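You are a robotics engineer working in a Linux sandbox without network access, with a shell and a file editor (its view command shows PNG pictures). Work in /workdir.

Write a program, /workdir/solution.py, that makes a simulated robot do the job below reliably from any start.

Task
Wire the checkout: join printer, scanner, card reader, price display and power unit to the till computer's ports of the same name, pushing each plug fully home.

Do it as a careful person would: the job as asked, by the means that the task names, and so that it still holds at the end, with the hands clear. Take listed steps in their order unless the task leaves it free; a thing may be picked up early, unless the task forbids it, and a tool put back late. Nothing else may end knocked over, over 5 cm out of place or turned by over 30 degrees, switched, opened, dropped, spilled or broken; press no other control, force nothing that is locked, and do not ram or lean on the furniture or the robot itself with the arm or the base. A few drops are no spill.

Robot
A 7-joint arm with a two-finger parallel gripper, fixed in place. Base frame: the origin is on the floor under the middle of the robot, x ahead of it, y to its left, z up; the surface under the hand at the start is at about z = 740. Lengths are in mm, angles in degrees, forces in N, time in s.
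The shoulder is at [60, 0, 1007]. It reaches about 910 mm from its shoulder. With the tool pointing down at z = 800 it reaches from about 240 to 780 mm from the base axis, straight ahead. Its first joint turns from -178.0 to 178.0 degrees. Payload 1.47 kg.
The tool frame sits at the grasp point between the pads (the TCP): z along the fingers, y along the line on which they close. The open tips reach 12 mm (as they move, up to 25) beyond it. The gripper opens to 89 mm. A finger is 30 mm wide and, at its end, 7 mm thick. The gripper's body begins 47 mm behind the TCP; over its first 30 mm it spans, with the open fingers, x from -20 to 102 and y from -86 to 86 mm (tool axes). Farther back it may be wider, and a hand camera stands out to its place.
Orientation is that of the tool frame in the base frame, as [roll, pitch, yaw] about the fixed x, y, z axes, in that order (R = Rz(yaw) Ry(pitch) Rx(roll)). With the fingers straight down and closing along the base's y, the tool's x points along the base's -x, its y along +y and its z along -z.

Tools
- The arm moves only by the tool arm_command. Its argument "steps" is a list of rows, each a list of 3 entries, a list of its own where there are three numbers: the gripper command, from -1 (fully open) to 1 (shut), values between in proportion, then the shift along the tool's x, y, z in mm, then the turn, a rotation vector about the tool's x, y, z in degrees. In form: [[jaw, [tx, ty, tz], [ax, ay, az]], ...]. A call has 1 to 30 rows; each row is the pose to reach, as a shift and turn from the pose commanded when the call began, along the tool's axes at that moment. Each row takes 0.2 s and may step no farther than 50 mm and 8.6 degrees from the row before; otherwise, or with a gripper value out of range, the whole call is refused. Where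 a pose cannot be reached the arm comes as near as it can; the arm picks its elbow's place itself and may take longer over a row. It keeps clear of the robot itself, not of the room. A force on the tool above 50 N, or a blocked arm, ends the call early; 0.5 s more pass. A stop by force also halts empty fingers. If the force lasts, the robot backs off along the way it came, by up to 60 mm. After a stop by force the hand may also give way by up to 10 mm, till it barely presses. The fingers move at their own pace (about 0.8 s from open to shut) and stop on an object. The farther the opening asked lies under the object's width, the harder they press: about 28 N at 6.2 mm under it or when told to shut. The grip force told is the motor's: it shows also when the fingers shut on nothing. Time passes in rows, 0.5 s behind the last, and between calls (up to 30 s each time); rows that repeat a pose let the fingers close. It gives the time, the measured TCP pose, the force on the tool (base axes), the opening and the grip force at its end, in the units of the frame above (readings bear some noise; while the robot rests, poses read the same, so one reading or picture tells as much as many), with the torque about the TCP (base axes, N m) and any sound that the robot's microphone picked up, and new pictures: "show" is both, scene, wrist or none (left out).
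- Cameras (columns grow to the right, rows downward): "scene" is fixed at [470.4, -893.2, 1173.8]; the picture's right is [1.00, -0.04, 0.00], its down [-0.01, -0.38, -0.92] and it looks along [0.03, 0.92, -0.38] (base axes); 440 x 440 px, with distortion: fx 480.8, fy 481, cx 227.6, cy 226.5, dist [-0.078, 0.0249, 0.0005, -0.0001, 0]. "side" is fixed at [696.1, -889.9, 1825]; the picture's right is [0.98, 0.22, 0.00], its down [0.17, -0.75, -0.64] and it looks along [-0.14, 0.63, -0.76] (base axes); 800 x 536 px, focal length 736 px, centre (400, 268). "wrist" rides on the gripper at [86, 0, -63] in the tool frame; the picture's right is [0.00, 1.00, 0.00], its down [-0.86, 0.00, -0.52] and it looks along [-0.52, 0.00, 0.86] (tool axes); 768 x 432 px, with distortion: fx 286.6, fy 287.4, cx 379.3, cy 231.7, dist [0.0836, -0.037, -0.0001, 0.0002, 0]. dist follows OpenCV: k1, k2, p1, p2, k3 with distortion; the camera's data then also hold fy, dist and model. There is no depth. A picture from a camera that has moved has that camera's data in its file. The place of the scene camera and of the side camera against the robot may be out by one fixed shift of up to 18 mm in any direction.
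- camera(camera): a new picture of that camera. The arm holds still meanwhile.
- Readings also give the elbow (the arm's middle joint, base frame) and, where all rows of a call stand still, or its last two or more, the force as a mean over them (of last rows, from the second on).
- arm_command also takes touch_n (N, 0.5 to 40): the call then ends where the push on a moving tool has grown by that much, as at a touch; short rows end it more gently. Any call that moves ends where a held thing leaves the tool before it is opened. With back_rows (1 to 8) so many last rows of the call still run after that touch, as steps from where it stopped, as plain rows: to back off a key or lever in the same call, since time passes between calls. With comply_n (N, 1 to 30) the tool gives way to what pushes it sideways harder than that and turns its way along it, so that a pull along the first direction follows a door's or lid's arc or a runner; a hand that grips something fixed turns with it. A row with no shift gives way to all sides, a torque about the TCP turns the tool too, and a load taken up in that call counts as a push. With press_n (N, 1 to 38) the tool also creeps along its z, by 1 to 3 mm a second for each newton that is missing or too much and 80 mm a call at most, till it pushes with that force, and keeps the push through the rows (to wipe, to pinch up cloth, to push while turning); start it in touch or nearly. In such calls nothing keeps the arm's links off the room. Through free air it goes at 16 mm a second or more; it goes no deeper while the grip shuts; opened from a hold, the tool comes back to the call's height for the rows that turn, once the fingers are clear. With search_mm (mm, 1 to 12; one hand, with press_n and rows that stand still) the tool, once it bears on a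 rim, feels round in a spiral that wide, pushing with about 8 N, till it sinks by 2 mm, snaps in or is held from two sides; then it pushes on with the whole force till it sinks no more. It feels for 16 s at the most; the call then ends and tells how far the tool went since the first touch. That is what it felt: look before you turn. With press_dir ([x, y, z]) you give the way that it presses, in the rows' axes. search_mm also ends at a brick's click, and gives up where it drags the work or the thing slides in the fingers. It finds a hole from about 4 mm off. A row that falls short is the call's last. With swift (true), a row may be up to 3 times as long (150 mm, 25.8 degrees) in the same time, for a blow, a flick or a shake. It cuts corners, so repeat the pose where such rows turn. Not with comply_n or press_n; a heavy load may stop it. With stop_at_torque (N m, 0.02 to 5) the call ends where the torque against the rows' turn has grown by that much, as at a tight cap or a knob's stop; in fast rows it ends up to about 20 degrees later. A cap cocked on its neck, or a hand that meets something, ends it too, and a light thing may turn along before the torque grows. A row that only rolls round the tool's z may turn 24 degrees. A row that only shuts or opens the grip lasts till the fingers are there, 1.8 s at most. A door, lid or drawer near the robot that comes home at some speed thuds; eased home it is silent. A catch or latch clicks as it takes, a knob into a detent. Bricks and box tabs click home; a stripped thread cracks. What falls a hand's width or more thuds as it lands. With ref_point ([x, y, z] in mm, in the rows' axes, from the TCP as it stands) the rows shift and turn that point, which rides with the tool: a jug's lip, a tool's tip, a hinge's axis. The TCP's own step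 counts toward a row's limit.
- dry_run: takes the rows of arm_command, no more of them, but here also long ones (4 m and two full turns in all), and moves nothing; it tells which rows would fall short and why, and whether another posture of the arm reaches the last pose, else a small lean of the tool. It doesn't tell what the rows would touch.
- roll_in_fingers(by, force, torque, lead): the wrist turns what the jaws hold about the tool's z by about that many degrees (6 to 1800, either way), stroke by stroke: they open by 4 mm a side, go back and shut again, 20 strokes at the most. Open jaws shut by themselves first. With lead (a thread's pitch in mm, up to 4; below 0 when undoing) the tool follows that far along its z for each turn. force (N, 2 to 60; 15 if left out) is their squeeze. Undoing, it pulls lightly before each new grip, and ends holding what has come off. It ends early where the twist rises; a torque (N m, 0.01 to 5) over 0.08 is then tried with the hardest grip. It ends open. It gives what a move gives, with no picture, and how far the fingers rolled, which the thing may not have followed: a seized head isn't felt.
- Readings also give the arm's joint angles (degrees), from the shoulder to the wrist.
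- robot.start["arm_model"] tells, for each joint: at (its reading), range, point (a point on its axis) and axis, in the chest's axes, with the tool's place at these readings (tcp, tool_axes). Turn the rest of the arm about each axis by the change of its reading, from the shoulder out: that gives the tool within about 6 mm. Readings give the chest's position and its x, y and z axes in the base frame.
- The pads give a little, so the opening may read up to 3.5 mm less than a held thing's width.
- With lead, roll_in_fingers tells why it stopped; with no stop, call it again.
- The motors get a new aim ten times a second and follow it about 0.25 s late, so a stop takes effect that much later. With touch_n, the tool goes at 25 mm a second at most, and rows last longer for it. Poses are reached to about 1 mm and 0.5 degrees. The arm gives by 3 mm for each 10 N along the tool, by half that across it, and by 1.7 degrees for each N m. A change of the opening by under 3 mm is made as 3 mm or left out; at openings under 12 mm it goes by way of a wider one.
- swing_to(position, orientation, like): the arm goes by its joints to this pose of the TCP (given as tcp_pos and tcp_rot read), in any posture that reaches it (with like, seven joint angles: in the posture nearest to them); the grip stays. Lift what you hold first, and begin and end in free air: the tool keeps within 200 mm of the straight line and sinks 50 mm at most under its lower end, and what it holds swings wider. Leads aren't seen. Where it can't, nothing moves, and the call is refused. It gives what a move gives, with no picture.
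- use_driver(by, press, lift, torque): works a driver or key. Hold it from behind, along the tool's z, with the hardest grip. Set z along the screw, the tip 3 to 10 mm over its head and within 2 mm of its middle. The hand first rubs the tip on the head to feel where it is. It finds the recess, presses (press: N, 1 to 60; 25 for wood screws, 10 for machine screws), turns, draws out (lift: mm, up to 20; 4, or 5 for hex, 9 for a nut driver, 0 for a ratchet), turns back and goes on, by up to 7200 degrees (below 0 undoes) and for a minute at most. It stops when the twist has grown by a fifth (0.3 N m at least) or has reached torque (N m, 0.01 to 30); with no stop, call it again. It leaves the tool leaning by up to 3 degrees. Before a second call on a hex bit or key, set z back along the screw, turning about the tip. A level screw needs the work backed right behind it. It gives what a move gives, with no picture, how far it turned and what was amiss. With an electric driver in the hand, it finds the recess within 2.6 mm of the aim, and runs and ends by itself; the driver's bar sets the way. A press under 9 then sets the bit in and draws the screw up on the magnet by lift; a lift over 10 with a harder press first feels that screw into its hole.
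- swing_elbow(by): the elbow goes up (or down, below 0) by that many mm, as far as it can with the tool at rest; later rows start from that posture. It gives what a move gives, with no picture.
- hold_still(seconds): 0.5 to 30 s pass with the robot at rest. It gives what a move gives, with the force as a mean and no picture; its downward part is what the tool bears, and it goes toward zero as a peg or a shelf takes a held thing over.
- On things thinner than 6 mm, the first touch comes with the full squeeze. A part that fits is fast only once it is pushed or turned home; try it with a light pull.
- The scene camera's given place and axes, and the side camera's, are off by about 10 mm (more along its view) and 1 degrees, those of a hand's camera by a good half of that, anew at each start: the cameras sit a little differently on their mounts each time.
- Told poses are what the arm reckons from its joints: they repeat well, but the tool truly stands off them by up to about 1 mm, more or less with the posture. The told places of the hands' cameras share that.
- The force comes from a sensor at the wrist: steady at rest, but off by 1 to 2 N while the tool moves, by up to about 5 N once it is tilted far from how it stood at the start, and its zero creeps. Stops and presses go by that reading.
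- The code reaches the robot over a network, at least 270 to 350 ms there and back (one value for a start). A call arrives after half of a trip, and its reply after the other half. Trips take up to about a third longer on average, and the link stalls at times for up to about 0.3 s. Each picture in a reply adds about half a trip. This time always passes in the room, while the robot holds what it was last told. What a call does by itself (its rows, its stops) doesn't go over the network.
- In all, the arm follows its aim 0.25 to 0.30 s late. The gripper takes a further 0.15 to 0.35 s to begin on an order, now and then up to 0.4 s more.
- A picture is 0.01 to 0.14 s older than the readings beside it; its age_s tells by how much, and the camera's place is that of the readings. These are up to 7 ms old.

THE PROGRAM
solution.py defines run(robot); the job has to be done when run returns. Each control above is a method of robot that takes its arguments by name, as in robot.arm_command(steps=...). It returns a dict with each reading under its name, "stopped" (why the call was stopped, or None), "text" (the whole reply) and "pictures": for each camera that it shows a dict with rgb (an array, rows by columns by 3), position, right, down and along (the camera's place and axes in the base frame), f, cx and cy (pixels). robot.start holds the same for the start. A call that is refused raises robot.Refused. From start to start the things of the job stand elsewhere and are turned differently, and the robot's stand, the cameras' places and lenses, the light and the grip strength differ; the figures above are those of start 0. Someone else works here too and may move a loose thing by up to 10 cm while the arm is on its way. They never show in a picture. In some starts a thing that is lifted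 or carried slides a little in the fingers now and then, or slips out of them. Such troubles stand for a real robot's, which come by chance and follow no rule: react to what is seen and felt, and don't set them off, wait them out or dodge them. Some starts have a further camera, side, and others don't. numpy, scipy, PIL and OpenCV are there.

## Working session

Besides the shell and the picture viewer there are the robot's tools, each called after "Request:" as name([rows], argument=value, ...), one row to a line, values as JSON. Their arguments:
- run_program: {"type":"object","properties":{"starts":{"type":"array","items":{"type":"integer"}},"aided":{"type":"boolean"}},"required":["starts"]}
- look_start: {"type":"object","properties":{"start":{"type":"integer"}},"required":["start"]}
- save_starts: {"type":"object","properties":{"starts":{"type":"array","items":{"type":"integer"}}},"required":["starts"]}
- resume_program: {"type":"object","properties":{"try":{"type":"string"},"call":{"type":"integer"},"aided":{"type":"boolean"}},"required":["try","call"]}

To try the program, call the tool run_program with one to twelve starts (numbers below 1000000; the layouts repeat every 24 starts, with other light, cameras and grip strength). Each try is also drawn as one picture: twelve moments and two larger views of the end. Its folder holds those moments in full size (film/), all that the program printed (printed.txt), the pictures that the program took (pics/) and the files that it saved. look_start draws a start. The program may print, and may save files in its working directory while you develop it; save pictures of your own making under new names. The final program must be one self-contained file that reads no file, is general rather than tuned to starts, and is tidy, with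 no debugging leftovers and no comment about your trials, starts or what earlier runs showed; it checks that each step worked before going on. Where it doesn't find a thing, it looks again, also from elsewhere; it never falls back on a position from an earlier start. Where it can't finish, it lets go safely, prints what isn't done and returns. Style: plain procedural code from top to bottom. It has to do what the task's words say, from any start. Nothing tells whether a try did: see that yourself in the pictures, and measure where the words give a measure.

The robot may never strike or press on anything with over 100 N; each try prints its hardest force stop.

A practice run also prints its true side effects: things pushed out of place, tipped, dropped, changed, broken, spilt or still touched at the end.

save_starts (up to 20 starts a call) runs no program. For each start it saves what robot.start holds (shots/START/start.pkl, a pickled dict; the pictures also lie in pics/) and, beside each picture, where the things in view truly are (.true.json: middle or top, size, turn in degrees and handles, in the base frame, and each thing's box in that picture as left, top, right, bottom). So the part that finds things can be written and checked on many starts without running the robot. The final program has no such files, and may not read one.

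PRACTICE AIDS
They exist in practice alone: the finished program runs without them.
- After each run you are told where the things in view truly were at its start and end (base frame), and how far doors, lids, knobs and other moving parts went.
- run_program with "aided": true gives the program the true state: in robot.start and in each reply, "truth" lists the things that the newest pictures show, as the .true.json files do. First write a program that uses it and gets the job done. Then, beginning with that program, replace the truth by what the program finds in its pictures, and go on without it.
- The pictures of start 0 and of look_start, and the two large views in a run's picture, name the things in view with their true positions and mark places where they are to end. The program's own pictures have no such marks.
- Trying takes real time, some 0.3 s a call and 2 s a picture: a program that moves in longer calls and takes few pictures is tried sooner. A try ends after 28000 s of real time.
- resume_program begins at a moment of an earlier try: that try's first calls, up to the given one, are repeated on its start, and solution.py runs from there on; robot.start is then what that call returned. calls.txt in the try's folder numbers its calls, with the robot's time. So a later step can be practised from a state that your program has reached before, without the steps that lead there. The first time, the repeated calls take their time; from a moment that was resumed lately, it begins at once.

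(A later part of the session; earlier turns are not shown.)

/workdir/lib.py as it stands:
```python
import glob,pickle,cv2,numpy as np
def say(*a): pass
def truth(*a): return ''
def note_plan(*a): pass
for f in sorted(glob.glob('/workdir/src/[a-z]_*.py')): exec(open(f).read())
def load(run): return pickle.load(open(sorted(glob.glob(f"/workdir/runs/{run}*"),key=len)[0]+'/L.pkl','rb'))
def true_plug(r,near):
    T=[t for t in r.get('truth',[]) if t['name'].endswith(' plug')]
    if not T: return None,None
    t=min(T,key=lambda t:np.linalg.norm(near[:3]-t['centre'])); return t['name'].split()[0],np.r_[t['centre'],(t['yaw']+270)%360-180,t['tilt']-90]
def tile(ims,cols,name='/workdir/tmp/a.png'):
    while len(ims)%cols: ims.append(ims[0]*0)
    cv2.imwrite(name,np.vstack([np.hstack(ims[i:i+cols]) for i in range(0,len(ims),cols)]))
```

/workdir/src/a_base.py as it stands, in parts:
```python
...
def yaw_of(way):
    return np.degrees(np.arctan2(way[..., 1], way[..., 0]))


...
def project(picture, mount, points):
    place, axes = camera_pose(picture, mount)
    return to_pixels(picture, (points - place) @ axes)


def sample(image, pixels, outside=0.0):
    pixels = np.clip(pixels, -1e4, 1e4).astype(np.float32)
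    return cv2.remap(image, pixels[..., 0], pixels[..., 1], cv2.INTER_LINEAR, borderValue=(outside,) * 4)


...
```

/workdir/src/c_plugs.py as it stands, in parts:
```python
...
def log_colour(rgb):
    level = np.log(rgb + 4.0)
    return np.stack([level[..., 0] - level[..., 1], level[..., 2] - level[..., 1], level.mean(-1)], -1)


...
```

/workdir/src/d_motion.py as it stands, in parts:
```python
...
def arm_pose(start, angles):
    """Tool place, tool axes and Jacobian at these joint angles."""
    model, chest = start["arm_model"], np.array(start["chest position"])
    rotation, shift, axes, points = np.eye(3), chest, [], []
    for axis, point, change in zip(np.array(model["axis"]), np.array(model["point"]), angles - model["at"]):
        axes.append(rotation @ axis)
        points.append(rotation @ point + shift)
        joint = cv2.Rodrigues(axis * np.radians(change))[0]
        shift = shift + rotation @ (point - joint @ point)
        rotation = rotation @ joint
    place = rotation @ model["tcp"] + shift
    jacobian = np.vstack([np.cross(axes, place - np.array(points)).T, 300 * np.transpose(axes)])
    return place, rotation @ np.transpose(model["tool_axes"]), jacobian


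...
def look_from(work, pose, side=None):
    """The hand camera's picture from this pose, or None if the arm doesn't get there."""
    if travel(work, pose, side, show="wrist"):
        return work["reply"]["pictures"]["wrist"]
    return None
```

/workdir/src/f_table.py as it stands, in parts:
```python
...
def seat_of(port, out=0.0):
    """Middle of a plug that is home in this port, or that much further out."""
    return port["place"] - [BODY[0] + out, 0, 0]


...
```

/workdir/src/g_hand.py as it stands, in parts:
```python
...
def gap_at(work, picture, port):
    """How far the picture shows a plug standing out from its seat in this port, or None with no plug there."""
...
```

View /workdir/tmp/a.png

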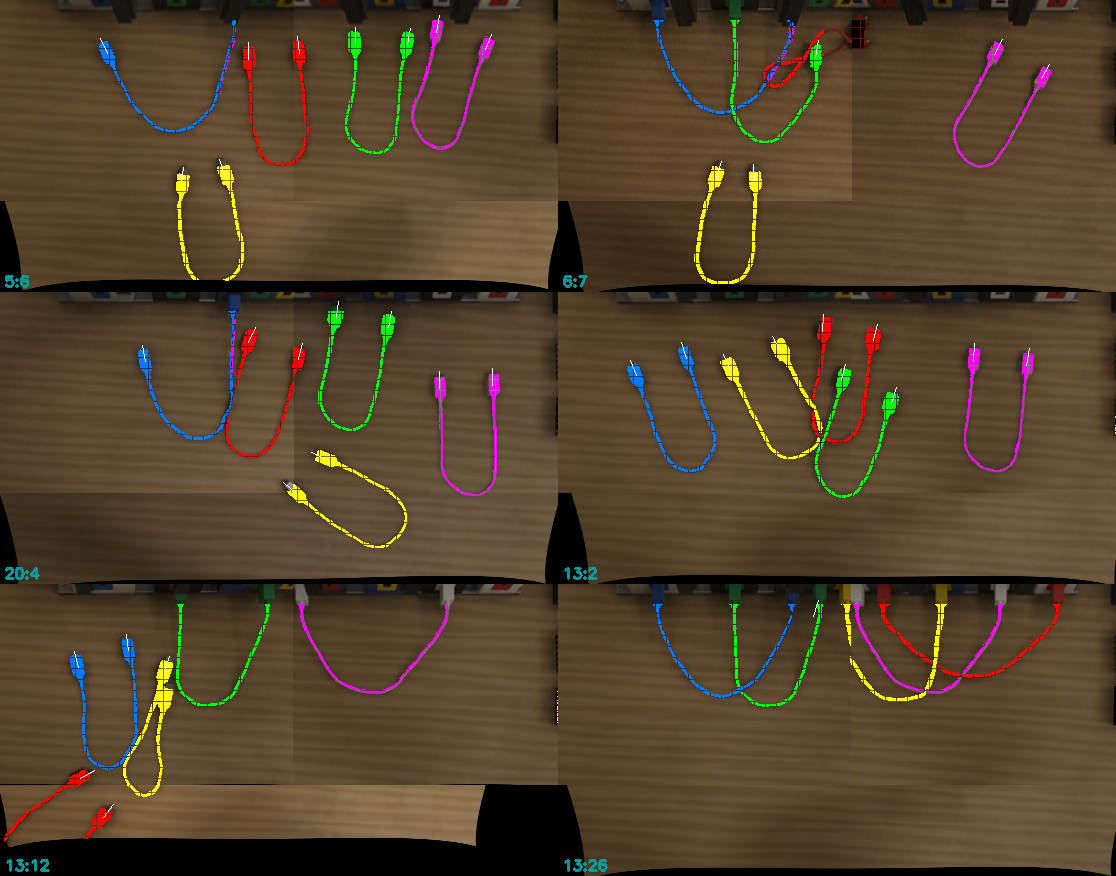

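```bash
cd /workdir && cat > t_push.py <<'E'
from lib import *
import sys
for a in sys.argv[1:]:
    run,k=a.split(':'); L,W,S,M=load(run); k=int(k); n0=S[k-1][0]; n1=S[k][0] if k<len(S) else len(L)
    print(a); on=False
    for i in range(n0,n1):
        name,kw,r=L[i]
        if kw.get('touch_n')==12: on=True; print('   before',L[i-1][2]['tcp_pos'],L[i-1][2]['tcp_rot'],L[i-1][2]['contact_force'],L[i-1][2]['moment'])
        if on and 'tcp_pos' in r:
            print('  ',i+1,r['tcp_pos'],r['contact_force'],r['moment'],r['grip_width'],r.get('heard') or '')
            if r['grip_width']>25 or r['tcp_pos'][0]<L[i-1][2]['tcp_pos'][0]-8: break
E
python3 t_push.py 017_start13:9 017_start13:10 017_start13:22 017_start13:25 017_start6:5 017_start6:15; grep -A4 -e 'step 1[4679] ' -e 'step 4 ' runs/017_start5/log.txt | grep -e hold -e fits -e hover
```

```text
017_start13:9
   before [674.2, 10.6, 797.5] [179.9, 14.4, 179.9] [-0.4, 0.1, -0.5] [-0.01, -0.06, 0.03]
   163 [681.8, 10.4, 798.0] [-1.3, 0.7, -0.3] [-0.07, -0.05, 0.01] 19.2 
   164 [682.0, 10.3, 798.2] [-11.9, -0.2, 2.8] [-0.06, 0.11, -0.01] 19.2 
   165 [682.1, 10.3, 798.3] [-14.4, -0.7, 3.3] [-0.03, 0.14, -0.01] 19.2 
   166 [682.2, 10.3, 798.4] [-18.3, -0.5, 3.7] [-0.07, 0.27, -0.03] 19.2 
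   167 [682.3, 10.4, 798.4] [-21.7, -1.9, 4.8] [-0.1, 0.27, -0.05] 19.2 
   168 [682.4, 10.5, 798.3] [-19.9, -0.9, 2.8] [-0.03, 0.35, -0.04] 19.2 
   169 [682.5, 10.5, 798.4] [-25.8, -1.2, 4.4] [-0.09, 0.39, -0.08] 19.2 
   170 [682.5, 10.5, 798.4] [-24.8, -1.2, 2.8] [-0.06, 0.46, -0.07] 19.2 
   171 [682.7, 10.5, 798.6] [-29.8, -1.7, 3.2] [-0.05, 0.55, -0.09] 19.2 
   172 [657.6, 10.0, 828.2] [-0.2, -0.1, -0.5] [0.01, -0.03, 0.04] 19.2 
017_start13:10
   before [673.4, 10.3, 796.8] [179.8, 12.8, -179.9] [-0.3, 0.2, -0.5] [-0.02, -0.04, 0.02]
   190 [683.7, 10.2, 795.0] [-7.1, -0.4, -1.9] [-0.03, 0.14, 0.03] 19.2 
   191 [684.5, 9.9, 795.0] [-10.3, -0.6, -1.2] [-0.06, 0.24, 0.04] 19.2 
   192 [685.3, 10.0, 795.1] [-12.3, -1.5, -0.7] [-0.1, 0.26, -0.01] 19.2 
   193 [685.5, 10.1, 795.2] [-14.6, -1.7, -0.4] [-0.13, 0.28, -0.01] 19.2 
   194 [686.0, 9.9, 795.1] [-17.4, -1.8, 1.5] [-0.07, 0.32, 0.03] 19.2 
   195 [686.3, 9.9, 795.1] [-19.7, -1.2, 1.1] [-0.12, 0.39, 0.04] 19.2 
   196 [686.9, 9.9, 795.2] [-23.3, -1.8, 1.7] [-0.15, 0.39, 0.03] 19.2 
   197 [688.9, 10.1, 795.0] [-23.2, -1.9, 1.6] [-0.15, 0.37, 0.06] 18.8 
   198 [689.4, 10.2, 795.0] [-25.4, -1.9, 1.1] [-0.16, 0.43, 0.02] 18.8 
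   199 [690.7, 10.2, 795.1] [-25.6, -1.2, 0.5] [-0.07, 0.42, -0.1] 18.8 snap
   200 [690.6, 10.2, 795.1] [-1.7, 0.3, -0.6] [-0.02, -0.1, -0.02] 18.8 
   201 [690.7, 10.2, 795.1] [-0.1, 0.1, -0.3] [-0.02, -0.01, 0.03] 32.0 
017_start13:22
   before [669.5, -35.1, 796.9] [179.8, 13.0, 179.9] [-0.5, 0.7, -0.6] [-0.12, -0.1, 0.0]
   423 [683.6, -35.1, 795.5] [-7.2, 1.2, -1.6] [-0.08, 0.09, 0.05] 18.8 
   424 [683.9, -35.1, 795.6] [-10.0, 1.5, -0.4] [-0.08, 0.14, 0.06] 18.8 
   425 [684.4, -35.2, 795.4] [-12.3, 1.8, 0.5] [-0.07, 0.16, 0.08] 18.8 
   426 [684.8, -35.2, 795.5] [-15.1, 2.3, 1.4] [-0.08, 0.16, 0.09] 18.8 
   427 [685.5, -35.2, 795.7] [-17.2, 1.9, 2.1] [-0.09, 0.21, 0.08] 18.8 
   428 [686.0, -35.3, 795.7] [-20.1, 2.0, 3.2] [-0.06, 0.22, 0.1] 18.8 
   429 [686.1, -35.1, 795.7] [-22.8, 2.6, 2.9] [-0.08, 0.29, 0.1] 18.8 
   430 [686.5, -35.1, 795.8] [-25.2, 3.0, 3.4] [-0.09, 0.33, 0.11] 18.8 
   431 [686.6, -35.3, 795.8] [-27.1, 2.2, 2.9] [-0.09, 0.39, 0.08] 18.8 
   432 [656.4, -34.7, 828.3] [-0.2, 0.6, -0.5] [-0.1, -0.03, 0.0] 18.8 
017_start13:25
   before [669.3, -35.2, 796.1] [179.9, 12.7, 179.9] [-0.3, 0.6, -0.3] [-0.11, -0.04, 0.0]
   493 [683.6, -35.2, 794.0] [-5.1, 0.5, -2.3] [-0.07, 0.14, 0.02] 18.8 
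   494 [683.9, -35.2, 794.1] [-10.4, 1.8, -0.6] [-0.11, 0.17, 0.05] 18.8 
   495 [684.3, -35.2, 794.5] [-13.4, 2.7, 0.5] [-0.11, 0.2, 0.08] 18.8 
   496 [684.8, -35.2, 794.5] [-16.0, 2.1, 1.1] [-0.1, 0.22, 0.09] 18.8 
   497 [685.4, -35.1, 794.3] [-19.1, 2.7, 1.7] [-0.08, 0.25, 0.11] 18.8 
   498 [685.8, -35.1, 794.3] [-21.2, 3.3, 2.3] [-0.12, 0.3, 0.12] 18.8 
   499 [686.1, -35.0, 794.5] [-23.8, 2.5, 1.8] [-0.14, 0.33, 0.11] 18.8 
   500 [686.4, -35.0, 794.6] [-26.5, 3.1, 2.4] [-0.17, 0.36, 0.11] 18.8 
   501 [686.7, -35.1, 794.7] [-29.3, 3.5, 3.3] [-0.16, 0.36, 0.11] 18.8 
   502 [687.1, -35.1, 794.7] [-30.5, 2.5, 2.6] [-0.12, 0.48, 0.08] 19.2 
   503 [691.5, -35.0, 794.1] [-23.4, 1.7, -0.9] [-0.14, 0.31, 0.02] 19.2 snap
   504 [691.4, -34.9, 794.1] [-1.7, 0.2, -3.2] [-0.1, -0.05, 0.0] 19.2 
   505 [691.3, -34.7, 795.1] [-0.2, 0.6, -0.2] [-0.09, -0.04, 0.0] 32.0 
017_start6:5
   before [674.7, 155.0, 799.1] [179.9, 11.0, -180.0] [0.3, 0.0, -0.2] [0.0, 0.06, 0.01]
   98 [683.8, 155.4, 798.4] [-6.3, -0.4, 0.2] [-0.01, 0.23, 0.01] 19.2 
   99 [685.1, 155.7, 798.6] [-10.1, 0.2, 1.4] [0.02, 0.27, 0.02] 19.2 
   100 [685.9, 155.2, 798.6] [-12.9, -0.6, 2.0] [0.03, 0.33, -0.01] 18.7 
   101 [686.0, 155.2, 798.6] [-14.2, -0.7, 2.5] [0.03, 0.33, -0.02] 18.7 
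   102 [686.4, 155.4, 798.7] [-17.1, -0.9, 3.2] [0.03, 0.4, -0.03] 18.7 
   103 [686.6, 155.3, 798.8] [-19.0, -0.3, 2.9] [0.05, 0.45, -0.03] 18.7 
   104 [687.3, 155.4, 798.9] [-22.8, -0.3, 4.0] [0.06, 0.56, -0.04] 18.7 
   105 [689.1, 155.3, 798.9] [-22.5, -0.4, 2.4] [0.1, 0.54, -0.05] 18.7 
   106 [689.4, 155.3, 798.9] [-22.8, -0.5, 2.4] [0.12, 0.56, -0.04] 18.7 
   107 [691.2, 155.4, 798.7] [-24.2, -0.7, 2.4] [0.0, 0.56, 0.04] 18.7 snap
   108 [691.2, 155.4, 798.7] [-2.3, 0.5, -0.9] [0.04, 0.1, 0.01] 18.7 
   109 [691.8, 154.8, 799.7] [0.5, 0.1, -0.3] [0.0, 0.05, 0.01] 31.9 
017_start6:15
   before [669.6, -224.2, 794.7] [179.8, 14.4, -179.8] [0.4, 0.5, -0.2] [-0.03, 0.06, 0.0]
   303 [682.8, -225.0, 794.3] [-6.8, 2.0, -0.2] [0.05, 0.23, 0.06] 19.2 
   304 [683.6, -224.9, 794.6] [-9.5, 2.5, 0.4] [0.06, 0.24, 0.08] 19.2 
   305 [684.2, -225.0, 794.7] [-12.8, 3.5, 1.4] [0.1, 0.28, 0.1] 19.2 
   306 [684.4, -224.9, 794.7] [-14.3, 3.4, 1.8] [0.1, 0.33, 0.09] 19.2 
   307 [685.0, -225.1, 794.8] [-14.7, 3.0, 3.2] [0.1, 0.3, 0.11] 19.2 
   308 [688.5, -224.9, 794.4] [-9.3, 1.1, -0.9] [0.01, 0.28, 0.02] 19.2 snap
   309 [688.8, -224.9, 794.4] [-0.4, -0.2, -0.1] [0.0, 0.07, 0.01] 18.7 
   310 [688.8, -224.8, 794.4] [0.3, 0.5, 0.1] [-0.04, 0.03, 0.0] 31.9 
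  hover [412.7 484.1 746.2 -43.5 0.6 -0.2] 1.00 1.4
  fits [46.1 39 29.3 43.9 36.6 39 64.3]
  hold [0.7 -0 27.3] 29.51 [1.6 0.2 28.3] 38.38 [666.5 486.5 801.3 -8.9] [665 486 802 0 -1]
  hover [456.2 486.2 746.6 47 -2 0.3] 0.78 1.1966189
  fits [63.2 50 78.3 53.7 51.2 56.1 78.3]
  hold [-0.1 0 28.2] 31.96 [-2.7 0.1 27.3] 44.05 [668.2 487.3 804.9 -11.8] [663 487 806 -180 -10]
  hover [565 451.1 746.5 14.3 -2.9 -0] 0.80 1.2929837
  fits [64.4 48.8 93.5 46.3 39 56.1 93.5]
  hold [0.7 0 27.7] 32.72 [-2.4 0.2 26.1] 43.80 [668.3 487.3 807 -11] [664 487 808 -179 -11]
  hover [633.9 486.5 746.7 -1.3 -2 -0.2] 0.78 1.3901256
  fits [69.1 51.2 91.3 53.7 51.2 53.7 91.3]
  hold [-0.1 0 27.3] 32.13 [-5.1 0.5 27] 43.54 [670.8 487.2 805.3 -11.6] [665 487 806 -180 -13]
  hover [564.9 454.1 746.4 19.8 -2.7 0.2] 0.76 1.3236986
  fits [66.8 48.8 93.5 51.2 41.5 58.5 93.5]
  hold [0.6 -0 27.7] 33.03 [-2.7 0.2 26.5] 43.79 [668.7 487.4 806.6 -10.6] [664 487 808 -180 -11]
```

```bash
cd /workdir && cat > t_pics.py <<'E'
from lib import *
import sys
ims=[]; sc=float(sys.argv[1]); cols=int(sys.argv[2])
for a in sys.argv[3:]:
    run,ks=a.split(':'); L,W,S,M=load(run)
    for k in map(int,ks.split(',')):
        n0=S[k-1][0]; n1=S[k][0] if k<len(S) else len(L)
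        for i in range(n0,n1):
            p=L[i][2].get('pictures',{}).get('wrist')
            if p and p['position'][2]<1000:
                im=np.ascontiguousarray(p['rgb'][110:432,220:540][::-1,::-1,::-1]); im=cv2.resize(im,None,fx=sc,fy=sc,interpolation=cv2.INTER_AREA)
                cv2.putText(im,'%d #%d'%(k,i+1),(4,im.shape[0]-6),0,0.5,(255,255,0),2); ims.append(im)
                T=[t for t in L[i][2].get('truth',[]) if t['name'].endswith('plug')]
                T.sort(key=lambda t:np.linalg.norm(np.array(t['centre'])-L[i][2]['tcp_pos']))
                print(k,i+1,L[i][2]['tcp_pos'],[(t['name'],t['centre'],t['yaw'],t['tilt']) for t in T[:1]])
tile(ims,cols)
E
python3 t_pics.py 1 4 017_start5:4,14,16,17
```

```text
4 57 [401.4, 496.1, 809.8] [('blue plug', [411.0, 485.0, 746.0], -133.0, 90)]
4 61 [654.0, 486.3, 826.7] [('blue plug', [665.0, 486.0, 802.0], -90.0, 89)]
4 79 [615.6, 486.7, 816.3] [('blue plug', [634.0, 486.0, 746.0], -94.0, 90)]
14 207 [446.9, 475.1, 810.5] [('blue plug', [455.0, 483.0, 750.0], 136.0, 77)]
14 211 [651.4, 487.1, 826.5] [('blue plug', [663.0, 487.0, 806.0], 90.0, 80)]
14 215 [613.1, 486.6, 815.9] [('blue plug', [634.0, 487.0, 750.0], 90.0, 77)]
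16 237 [550.5, 449.1, 810.2] [('blue plug', [563.0, 450.0, 750.0], 104.0, 76)]
16 241 [652.1, 487.1, 827.6] [('blue plug', [664.0, 487.0, 808.0], 91.0, 79)]
16 245 [614.6, 486.3, 815.6] [('blue plug', [633.0, 487.0, 751.0], 89.0, 75)]
17 253 [622.5, 489.1, 810.8] [('blue plug', [633.0, 487.0, 751.0], 89.0, 75)]
17 257 [652.2, 486.9, 825.6] [('blue plug', [665.0, 487.0, 806.0], 90.0, 77)]
17 261 [613.7, 486.1, 814.7] [('blue plug', [636.0, 487.0, 750.0], 90.0, 75)]
```

View /workdir/tmp/a.png

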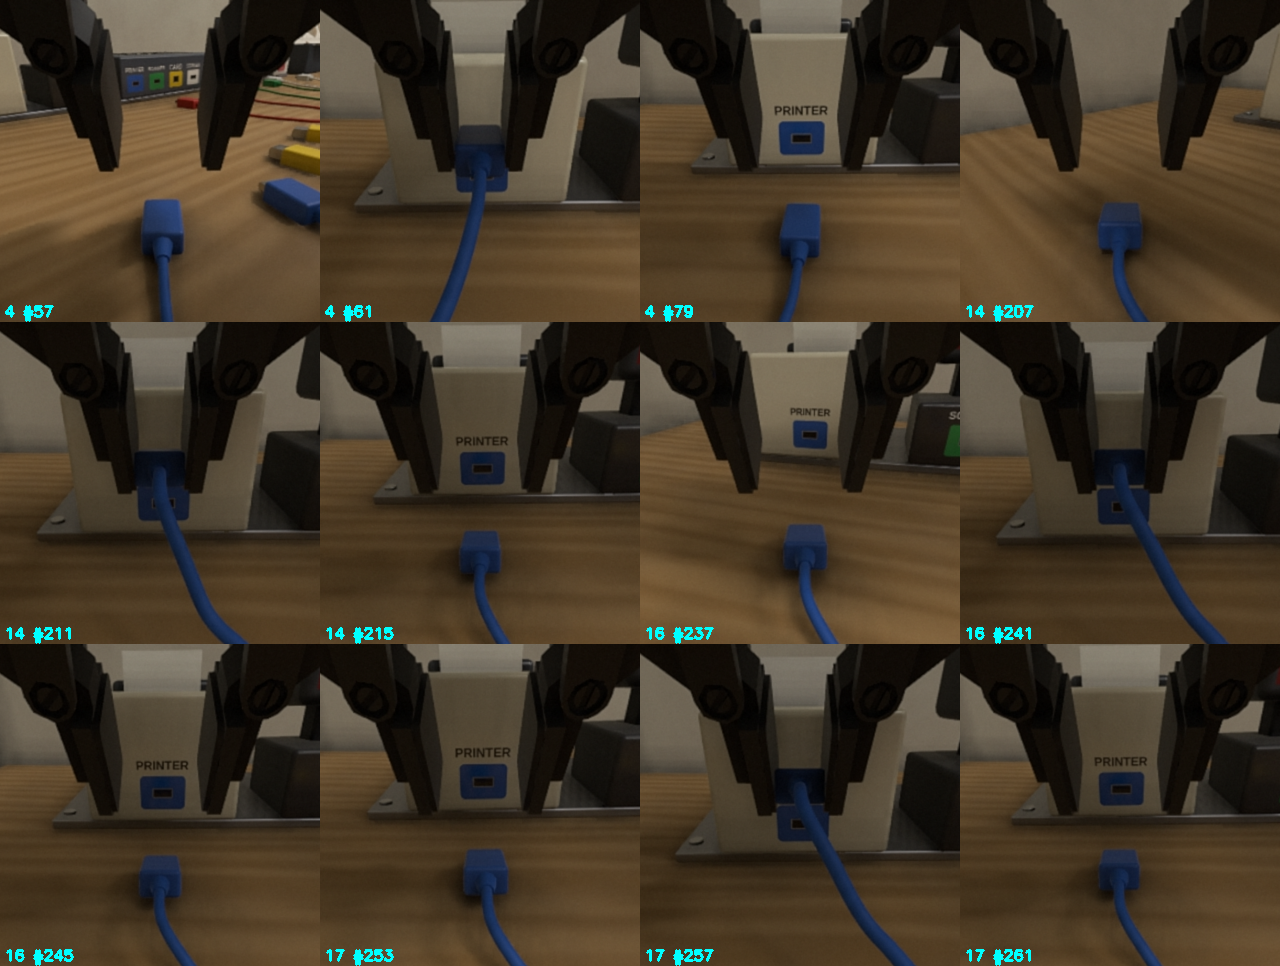

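```bash
cd /workdir && python3 t_pics.py 0.9 4 017_start6:6 017_start13:25 >/dev/null; cp tmp/a.png tmp/b.png; python3 maps.py 0.5 2 017_start6:6 017_start8:8 017_start0:5,6; grep -A40 'step 25 ' runs/017_start13/log.txt | grep gap | head -20; python3 - <<'E'
from lib import *
L,W,S,M=load('017_start0')
for i in range(96,103):
    n,kw,r=L[i]; print(i+1,n,len(kw.get('steps',[])),r.get('tcp_pos'),r.get('tcp_rot'),r.get('joint angles'),r.get('elbow'))
E
cat runs/017_start0/printed.txt | tail -5; ls runs/017_start0
```

```text
  gap yellow -1.08 0.54 0.932935 -2.00 1.0
  gap red -1.59 0.65 1.0657802 -2.00 0.67114055
  gap white -0.80 1.00 1.1651695 -2.00 0.7723887
  gap yellow -0.41 0.55 0.98467207 -1.00 0.7956889
  gap red -1.17 0.68 1.0206268 -2.00 0.9054774
  gap white -0.13 0.47 1.1652274 -2.00 0.8320466
  gap yellow -1.03 0.49 0.88780487 -2.00 1.0
  gap green -1.94 0.60 0.99033594 -1.00 0.32385346
  gap green -1.62 0.57 0.9400325 -1.00 0.18169883
  gap green -1.42 0.60 1.0529528 -1.00 0.2888196
  gap blue -1.50 0.57 1.008002 -1.00 0.43265194
  gap green -0.45 0.50 0.9625315 -2.00 0.8950173
  gap blue -1.51 0.54 0.9479362 -2.00 0.67092913
  gap blue -1.74 0.59 0.9489323 -2.00 0.61671555
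  gap green -0.66 0.50 0.9615191 -2.00 0.9047158
  gap blue -1.92 0.60 1.0016539 -2.00 0.40679938
97 arm_command 30 [414.4, 230.3, 915.3] [-179.9, -0.1, -88.0] [125.8, 37.5, -102.0, 129.2, 40.5, 66.2, 89.7] [2.9, 168.1, 1246.0]
98 arm_command 26 [235.2, 495.7, 769.2] [179.8, 1.8, -100.7] [130.5, 58.6, -70.2, 112.1, 66.8, 61.3, 130.2] [-71.0, 229.1, 1144.1]
99 arm_command 1 [235.1, 495.8, 768.8] [179.7, 1.9, -100.7] [130.5, 58.5, -70.1, 112.2, 66.8, 61.2, 130.1] [-71.0, 229.0, 1145.2]
100 arm_command 1 [234.6, 493.2, 807.2] [179.8, 0.2, -101.1] [132.0, 55.5, -74.1, 111.0, 60.8, 65.5, 133.4] [-68.9, 219.0, 1161.0]
101 arm_command 6 [353.4, 496.9, 934.8] [-178.7, 2.9, -99.1] [116.1, 50.1, -80.5, 94.2, 51.8, 77.2, 127.7] [5.1, 230.0, 1188.0]
102 swing_to 0 [466.9, 153.2, 1094.4] [179.7, -0.8, 179.8] [98.0, 51.6, -117.2, 100.5, 46.0, 104.7, 162.5] [77.1, 219.0, 1208.1]
103 camera 0 None None None None
L.pkl
calls.txt
film
film.png
log.txt
pics
printed.txt
solution.py
```

View /workdir/tmp/b.png

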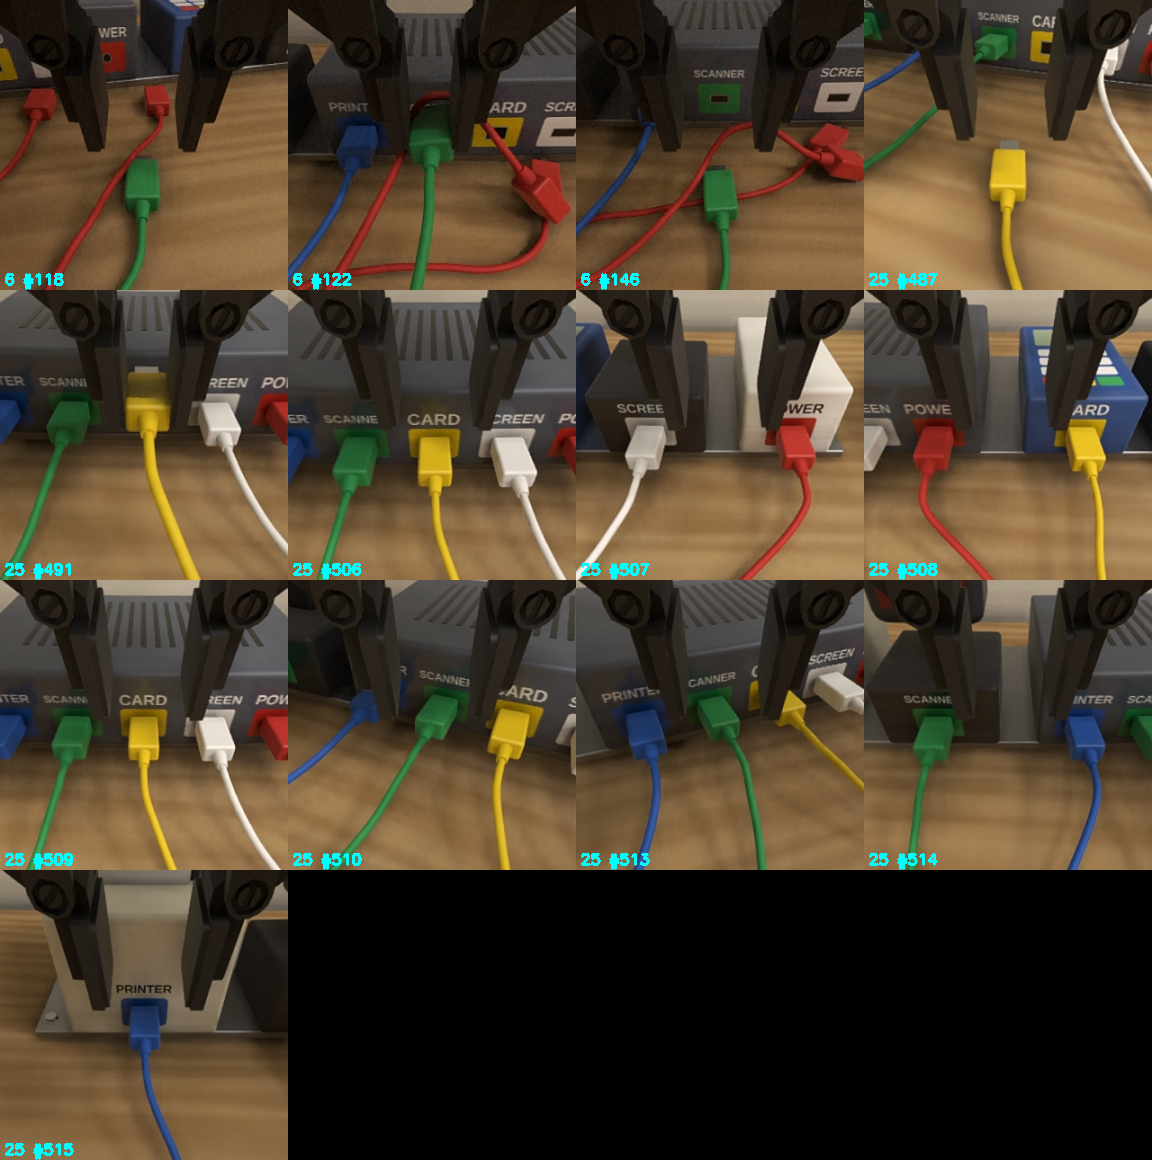

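View /workdir/tmp/a.png

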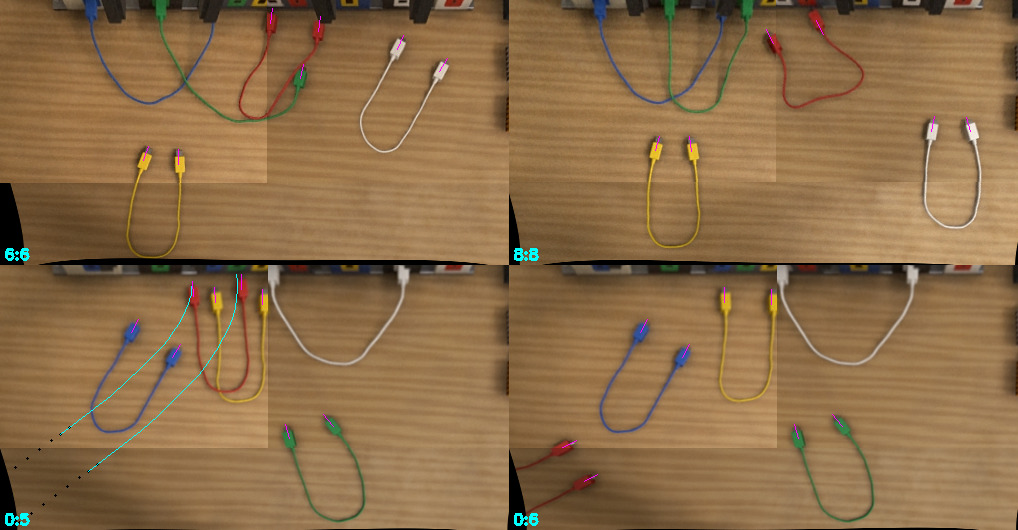

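View /workdir/runs/017_start0/film.png

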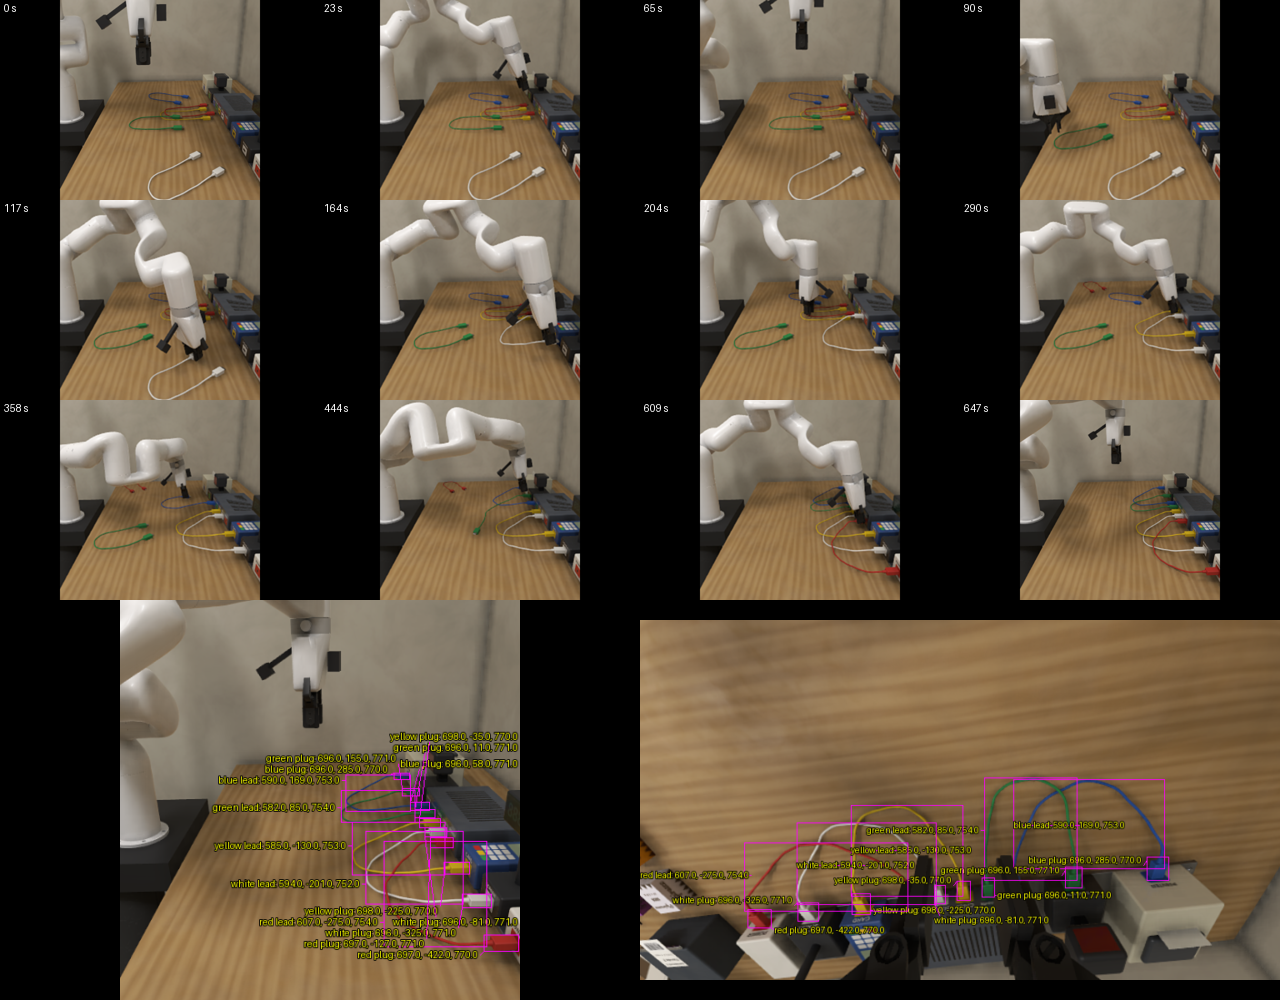

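```bash
cd /workdir && python3 - <<'E'
from lib import *
L,W,S,M=load('017_start0')
n,kw,r=L[100]; print(np.round([s[1] for s in kw['steps']],1).tolist(), kw['steps'][0][0], L[99][1]['steps'][0][0]); print(r['text'][:900])
print(L[99][2]['grip_width'],L[98][2]['grip_width'],L[97][2]['grip_width'])
E
grep -h '50 N' runs/*/log.txt | cut -c1-90; sed -n 98,103p runs/017_start0/calls.txt | cut -c1-200
```

```text
[[-1.2, 0.2, -36.2], [-7.3, -28.2, -58.1], [-13.4, -56.5, -80.1], [-19.5, -84.9, -102.1], [-25.6, -113.3, -124.0], [-31.7, -141.6, -146.0]] 0.2808988764044944 0.550561797752809
clock: 225.5
tcp_pos: [353.4, 496.9, 934.8]
tcp_rot: [-178.7, 2.9, -99.1]
contact_force: [-0.3, -0.3, 0.5]
moment: [0.02, -0.06, 0.0]
grip_width: 32.3
grasp_force: 0.0
joint angles: [116.1, 50.1, -80.5, 94.2, 51.8, 77.2, 127.7]
elbow: [5.1, 230.0, 1188.0]
joints allow a turn about the tool's z of: [50.0, -330.0]
chest position: [0.3, 0.0, 1007.1]
chest axes: [[1.0, -0.0001, -0.0001], [0.0001, 1.0, 0.0], [0.0001, 0.0, 1.0]]
stops so far: 1, the hardest at 50 N
stopped in row 6: the force on the tool passed its limit at 50 N (the readings are from after the stop); the commanded pose is now the measured one
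20.5 20.5 3.5
9 [ 677.  -325.   792.5] [689.5, -325.0, 790.3] 0.9 t 65.4 F [4.0, 0.6, -9.8] w 19.2 ['the
13 [ 677. -328.  788.] [689.8, -324.6, 790.6] 1.5 t 80.3 F [6.8, -1.0, -12.7] w 18.9 ['the
  #112 [692.5, -126.4, 794.4] F [-3.8, 0.6, -2.6] w 18.80 heard: snap stopped in row 1: th
  #101 [353.4, 496.9, 934.8] F [-0.3, -0.3, 0.5] w 32.30 stopped in row 6: the force on th
  #121 [570.2, -122.4, 772.7] F [0.2, -0.9, 1.5] w 19.20 stopped in row 1: the force on th
98 219.9 s arm_command
99 222.3 s arm_command
100 223.4 s arm_command
101 225.5 s arm_command
102 227.2 s swing_to
103 227.5 s camera
```

```bash
cd /workdir && python3 - <<'E'
from lib import *
import json
L,W,S,M=load('017_start0')
n,w,l=S[5]
ims=[]
for p,lo,hi in w['views']:
    ims.append(p['rgb'][::-1,::-1,::-1]); print(p['position'])
side=cv2.imread('start0/pics/000_side.png'); 
tile([cv2.resize(side,(645,432)),np.ascontiguousarray(max(w['views'],key=lambda v:v[0]['position'][1])[0]['rgb'][::-1,::-1,::-1][:,:645])],2)
print(open('start0/pics/000_side.json').read()[:600])
E
```

```text
[ 381.4  153.7 1160. ]
[ 380.9  -55.3 1159.6]
[ 381.5 -265.2 1160.6]
{"position": [696.1, -889.9, 1825.0], "right": [0.9752, 0.2211, 0.0], "down": [0.1691, -0.7456, -0.6446], "along": [-0.1425, 0.6286, -0.7646], "f": 736.3, "cx": 400.0, "cy": 268.0, "age_s": 0.036}
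```

View /workdir/tmp/a.png

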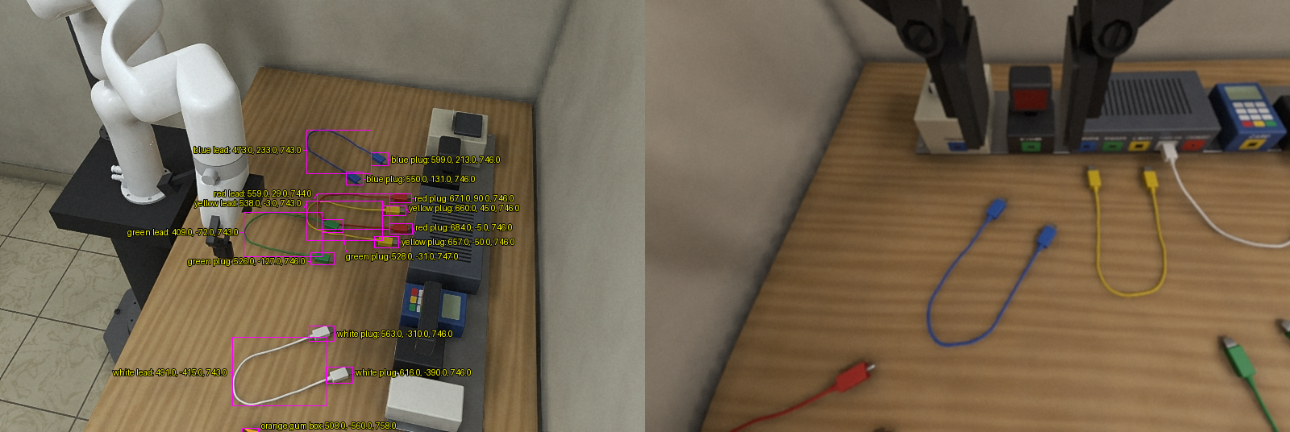

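```bash
cd /workdir && python3 - <<'E'
from lib import *
import json
L,W,S,M=load('017_start0')
n,w,l=S[5]
p=max(w['views'],key=lambda v:v[0]['position'][1])[0]
for x in (300,450,600,800):
    ys=np.arange(440,640,2.0); pts=np.array([[x,y,740] for y in ys])[None]
    c=log_colour(sample(p['rgb'].astype(np.float32),project(p,w['mount'],pts)))[0]-w['table_colour']
    print(x,ys[np.argmax(c[:,1]>0.25)])
out=[]
for s in range(24):
    T={}
    for f in glob.glob(f'shots/{s}/pics/*.true.json'):
        J=json.load(open(f)); J=J if isinstance(J,list) else J.get('things',J)
        for t in J: T.setdefault(t['name'],t)
    if s==0: print([(k,t.get('centre') or t.get('top')) for k,t in T.items() if 'plug' not in k and 'lead' not in k])
    ys=[(t.get('centre') or t.get('top'))[1] for k,t in T.items() if 'gum' in k]
    out.append(ys)
print(out)
ims=[cv2.resize(cv2.imread(f'shots/{s}/pics/000_scene.png')[60:360,40:440],(200,150),interpolation=cv2.INTER_AREA) for s in range(24)]
tile(ims,6)
E
```

```text
300 440.0
450 540.0
600 544.0
800 544.0
[('orange gum box', [508.0, -560.0, 758.0])]
[[-560.0], [], [], [], [], [], [], [-510.0], [], [], [], [], [], [-560.0], [], [-510.0], [], [], [-560.0], [], [], [], [], []]
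```

View /workdir/tmp/a.png

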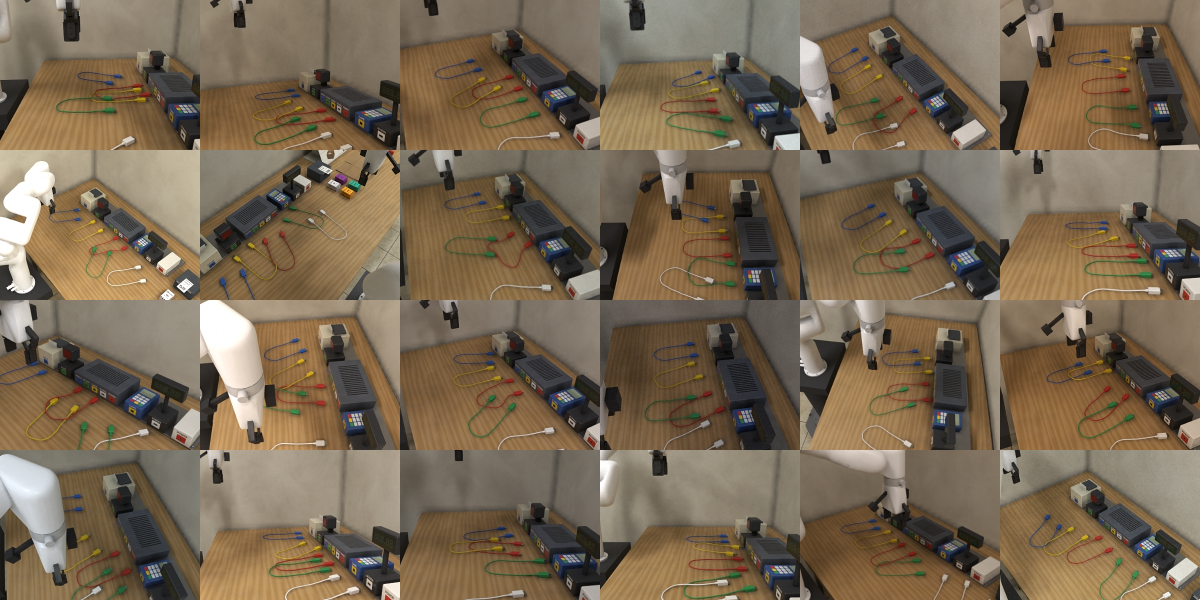

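```bash
cd /workdir && cat > t_gap.py <<'E'
import lib
from lib import *
import sys
rows=[]
def cap(*a): rows.append((state,a[1],*map(float,a[2:])))
lib.say=cap
for d in sorted(sum([glob.glob(f'runs/{a}*') for a in sys.argv[1:]],[])):
    L,W,S,M=pickle.load(open(d+'/L.pkl','rb'))
    for n,kw,r in L:
        p=r.get('pictures',{}).get('wrist')
        if not p or 'grip_width' not in r or r['grip_width']<25: continue
        for port in W['ports']:
            v=seat_of(port)-p['position']
            if not(np.linalg.norm(v)<200 and abs(yaw_of(v))<35 and v[2]<-60): continue
            px=project(p,W['mount'],seat_of(port))
            if not(150<px[0]<620 and 60<px[1]<330): continue
            near=[t for t in r['truth'] if t['name']==port['colour']+' plug' and np.linalg.norm(t['centre']-seat_of(port))<45]
            state='empty' if not near else 'home' if np.linalg.norm(near[0]['centre']-seat_of(port))<4 else 'near'
            gap_at(W,p,port)
pickle.dump(rows,open('tmp/gap.pkl','wb'))
for st in ('home','empty'):
    A=np.array([r[2:] for r in rows if r[0]==st]); print(st,len(A))
    for i,nm in ((0,'gap'),(1,'seen'),(2,'like'),(4,'contrast')): print(' ',nm,np.percentile(A[:,i],[0,2,10,50,90,98,100]).round(2))
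    for nm,m in (('old',(A[:,4]>.4)&(A[:,2]>.6)),('l85',A[:,2]>.85),('l8',A[:,2]>.8),('l75',A[:,2]>.75),('both',(A[:,2]>.85)|(A[:,4]>.4)&(A[:,2]>.6))): print('  ',nm,m.sum(),(m&(A[:,0]<3.2)).sum())
print([(r[1],np.round(r[2:],2).tolist()) for r in rows if r[0]=='empty' and r[4]>.6][:20])
E
python3 t_gap.py 017 014
```

```text
home 349
  gap [-6.53 -2.01 -1.49 -0.61  0.43  1.16 15.68]
  seen [0.   0.29 0.4  0.54 0.9  1.   1.  ]
  like [0.23 0.65 0.9  0.97 1.15 1.22 1.33]
  contrast [-0.    0.07  0.31  0.86  1.    1.    1.  ]
   old 299 299
   l85 336 334
   l8 336 334
   l75 338 336
   both 340 338
empty 180
  gap [-10.5   -9.01  -2.72  -2.    -1.59   3.21  13.75]
  seen [0.   0.   0.   0.02 0.18 0.25 0.38]
  like [-0.3  -0.24 -0.15  0.05  0.26  0.38  0.58]
  contrast [0.   0.   0.   0.   0.   0.03 0.21]
   old 0 0
   l85 0 0
   l8 0 0
   l75 0 0
   both 0 0
[]
```

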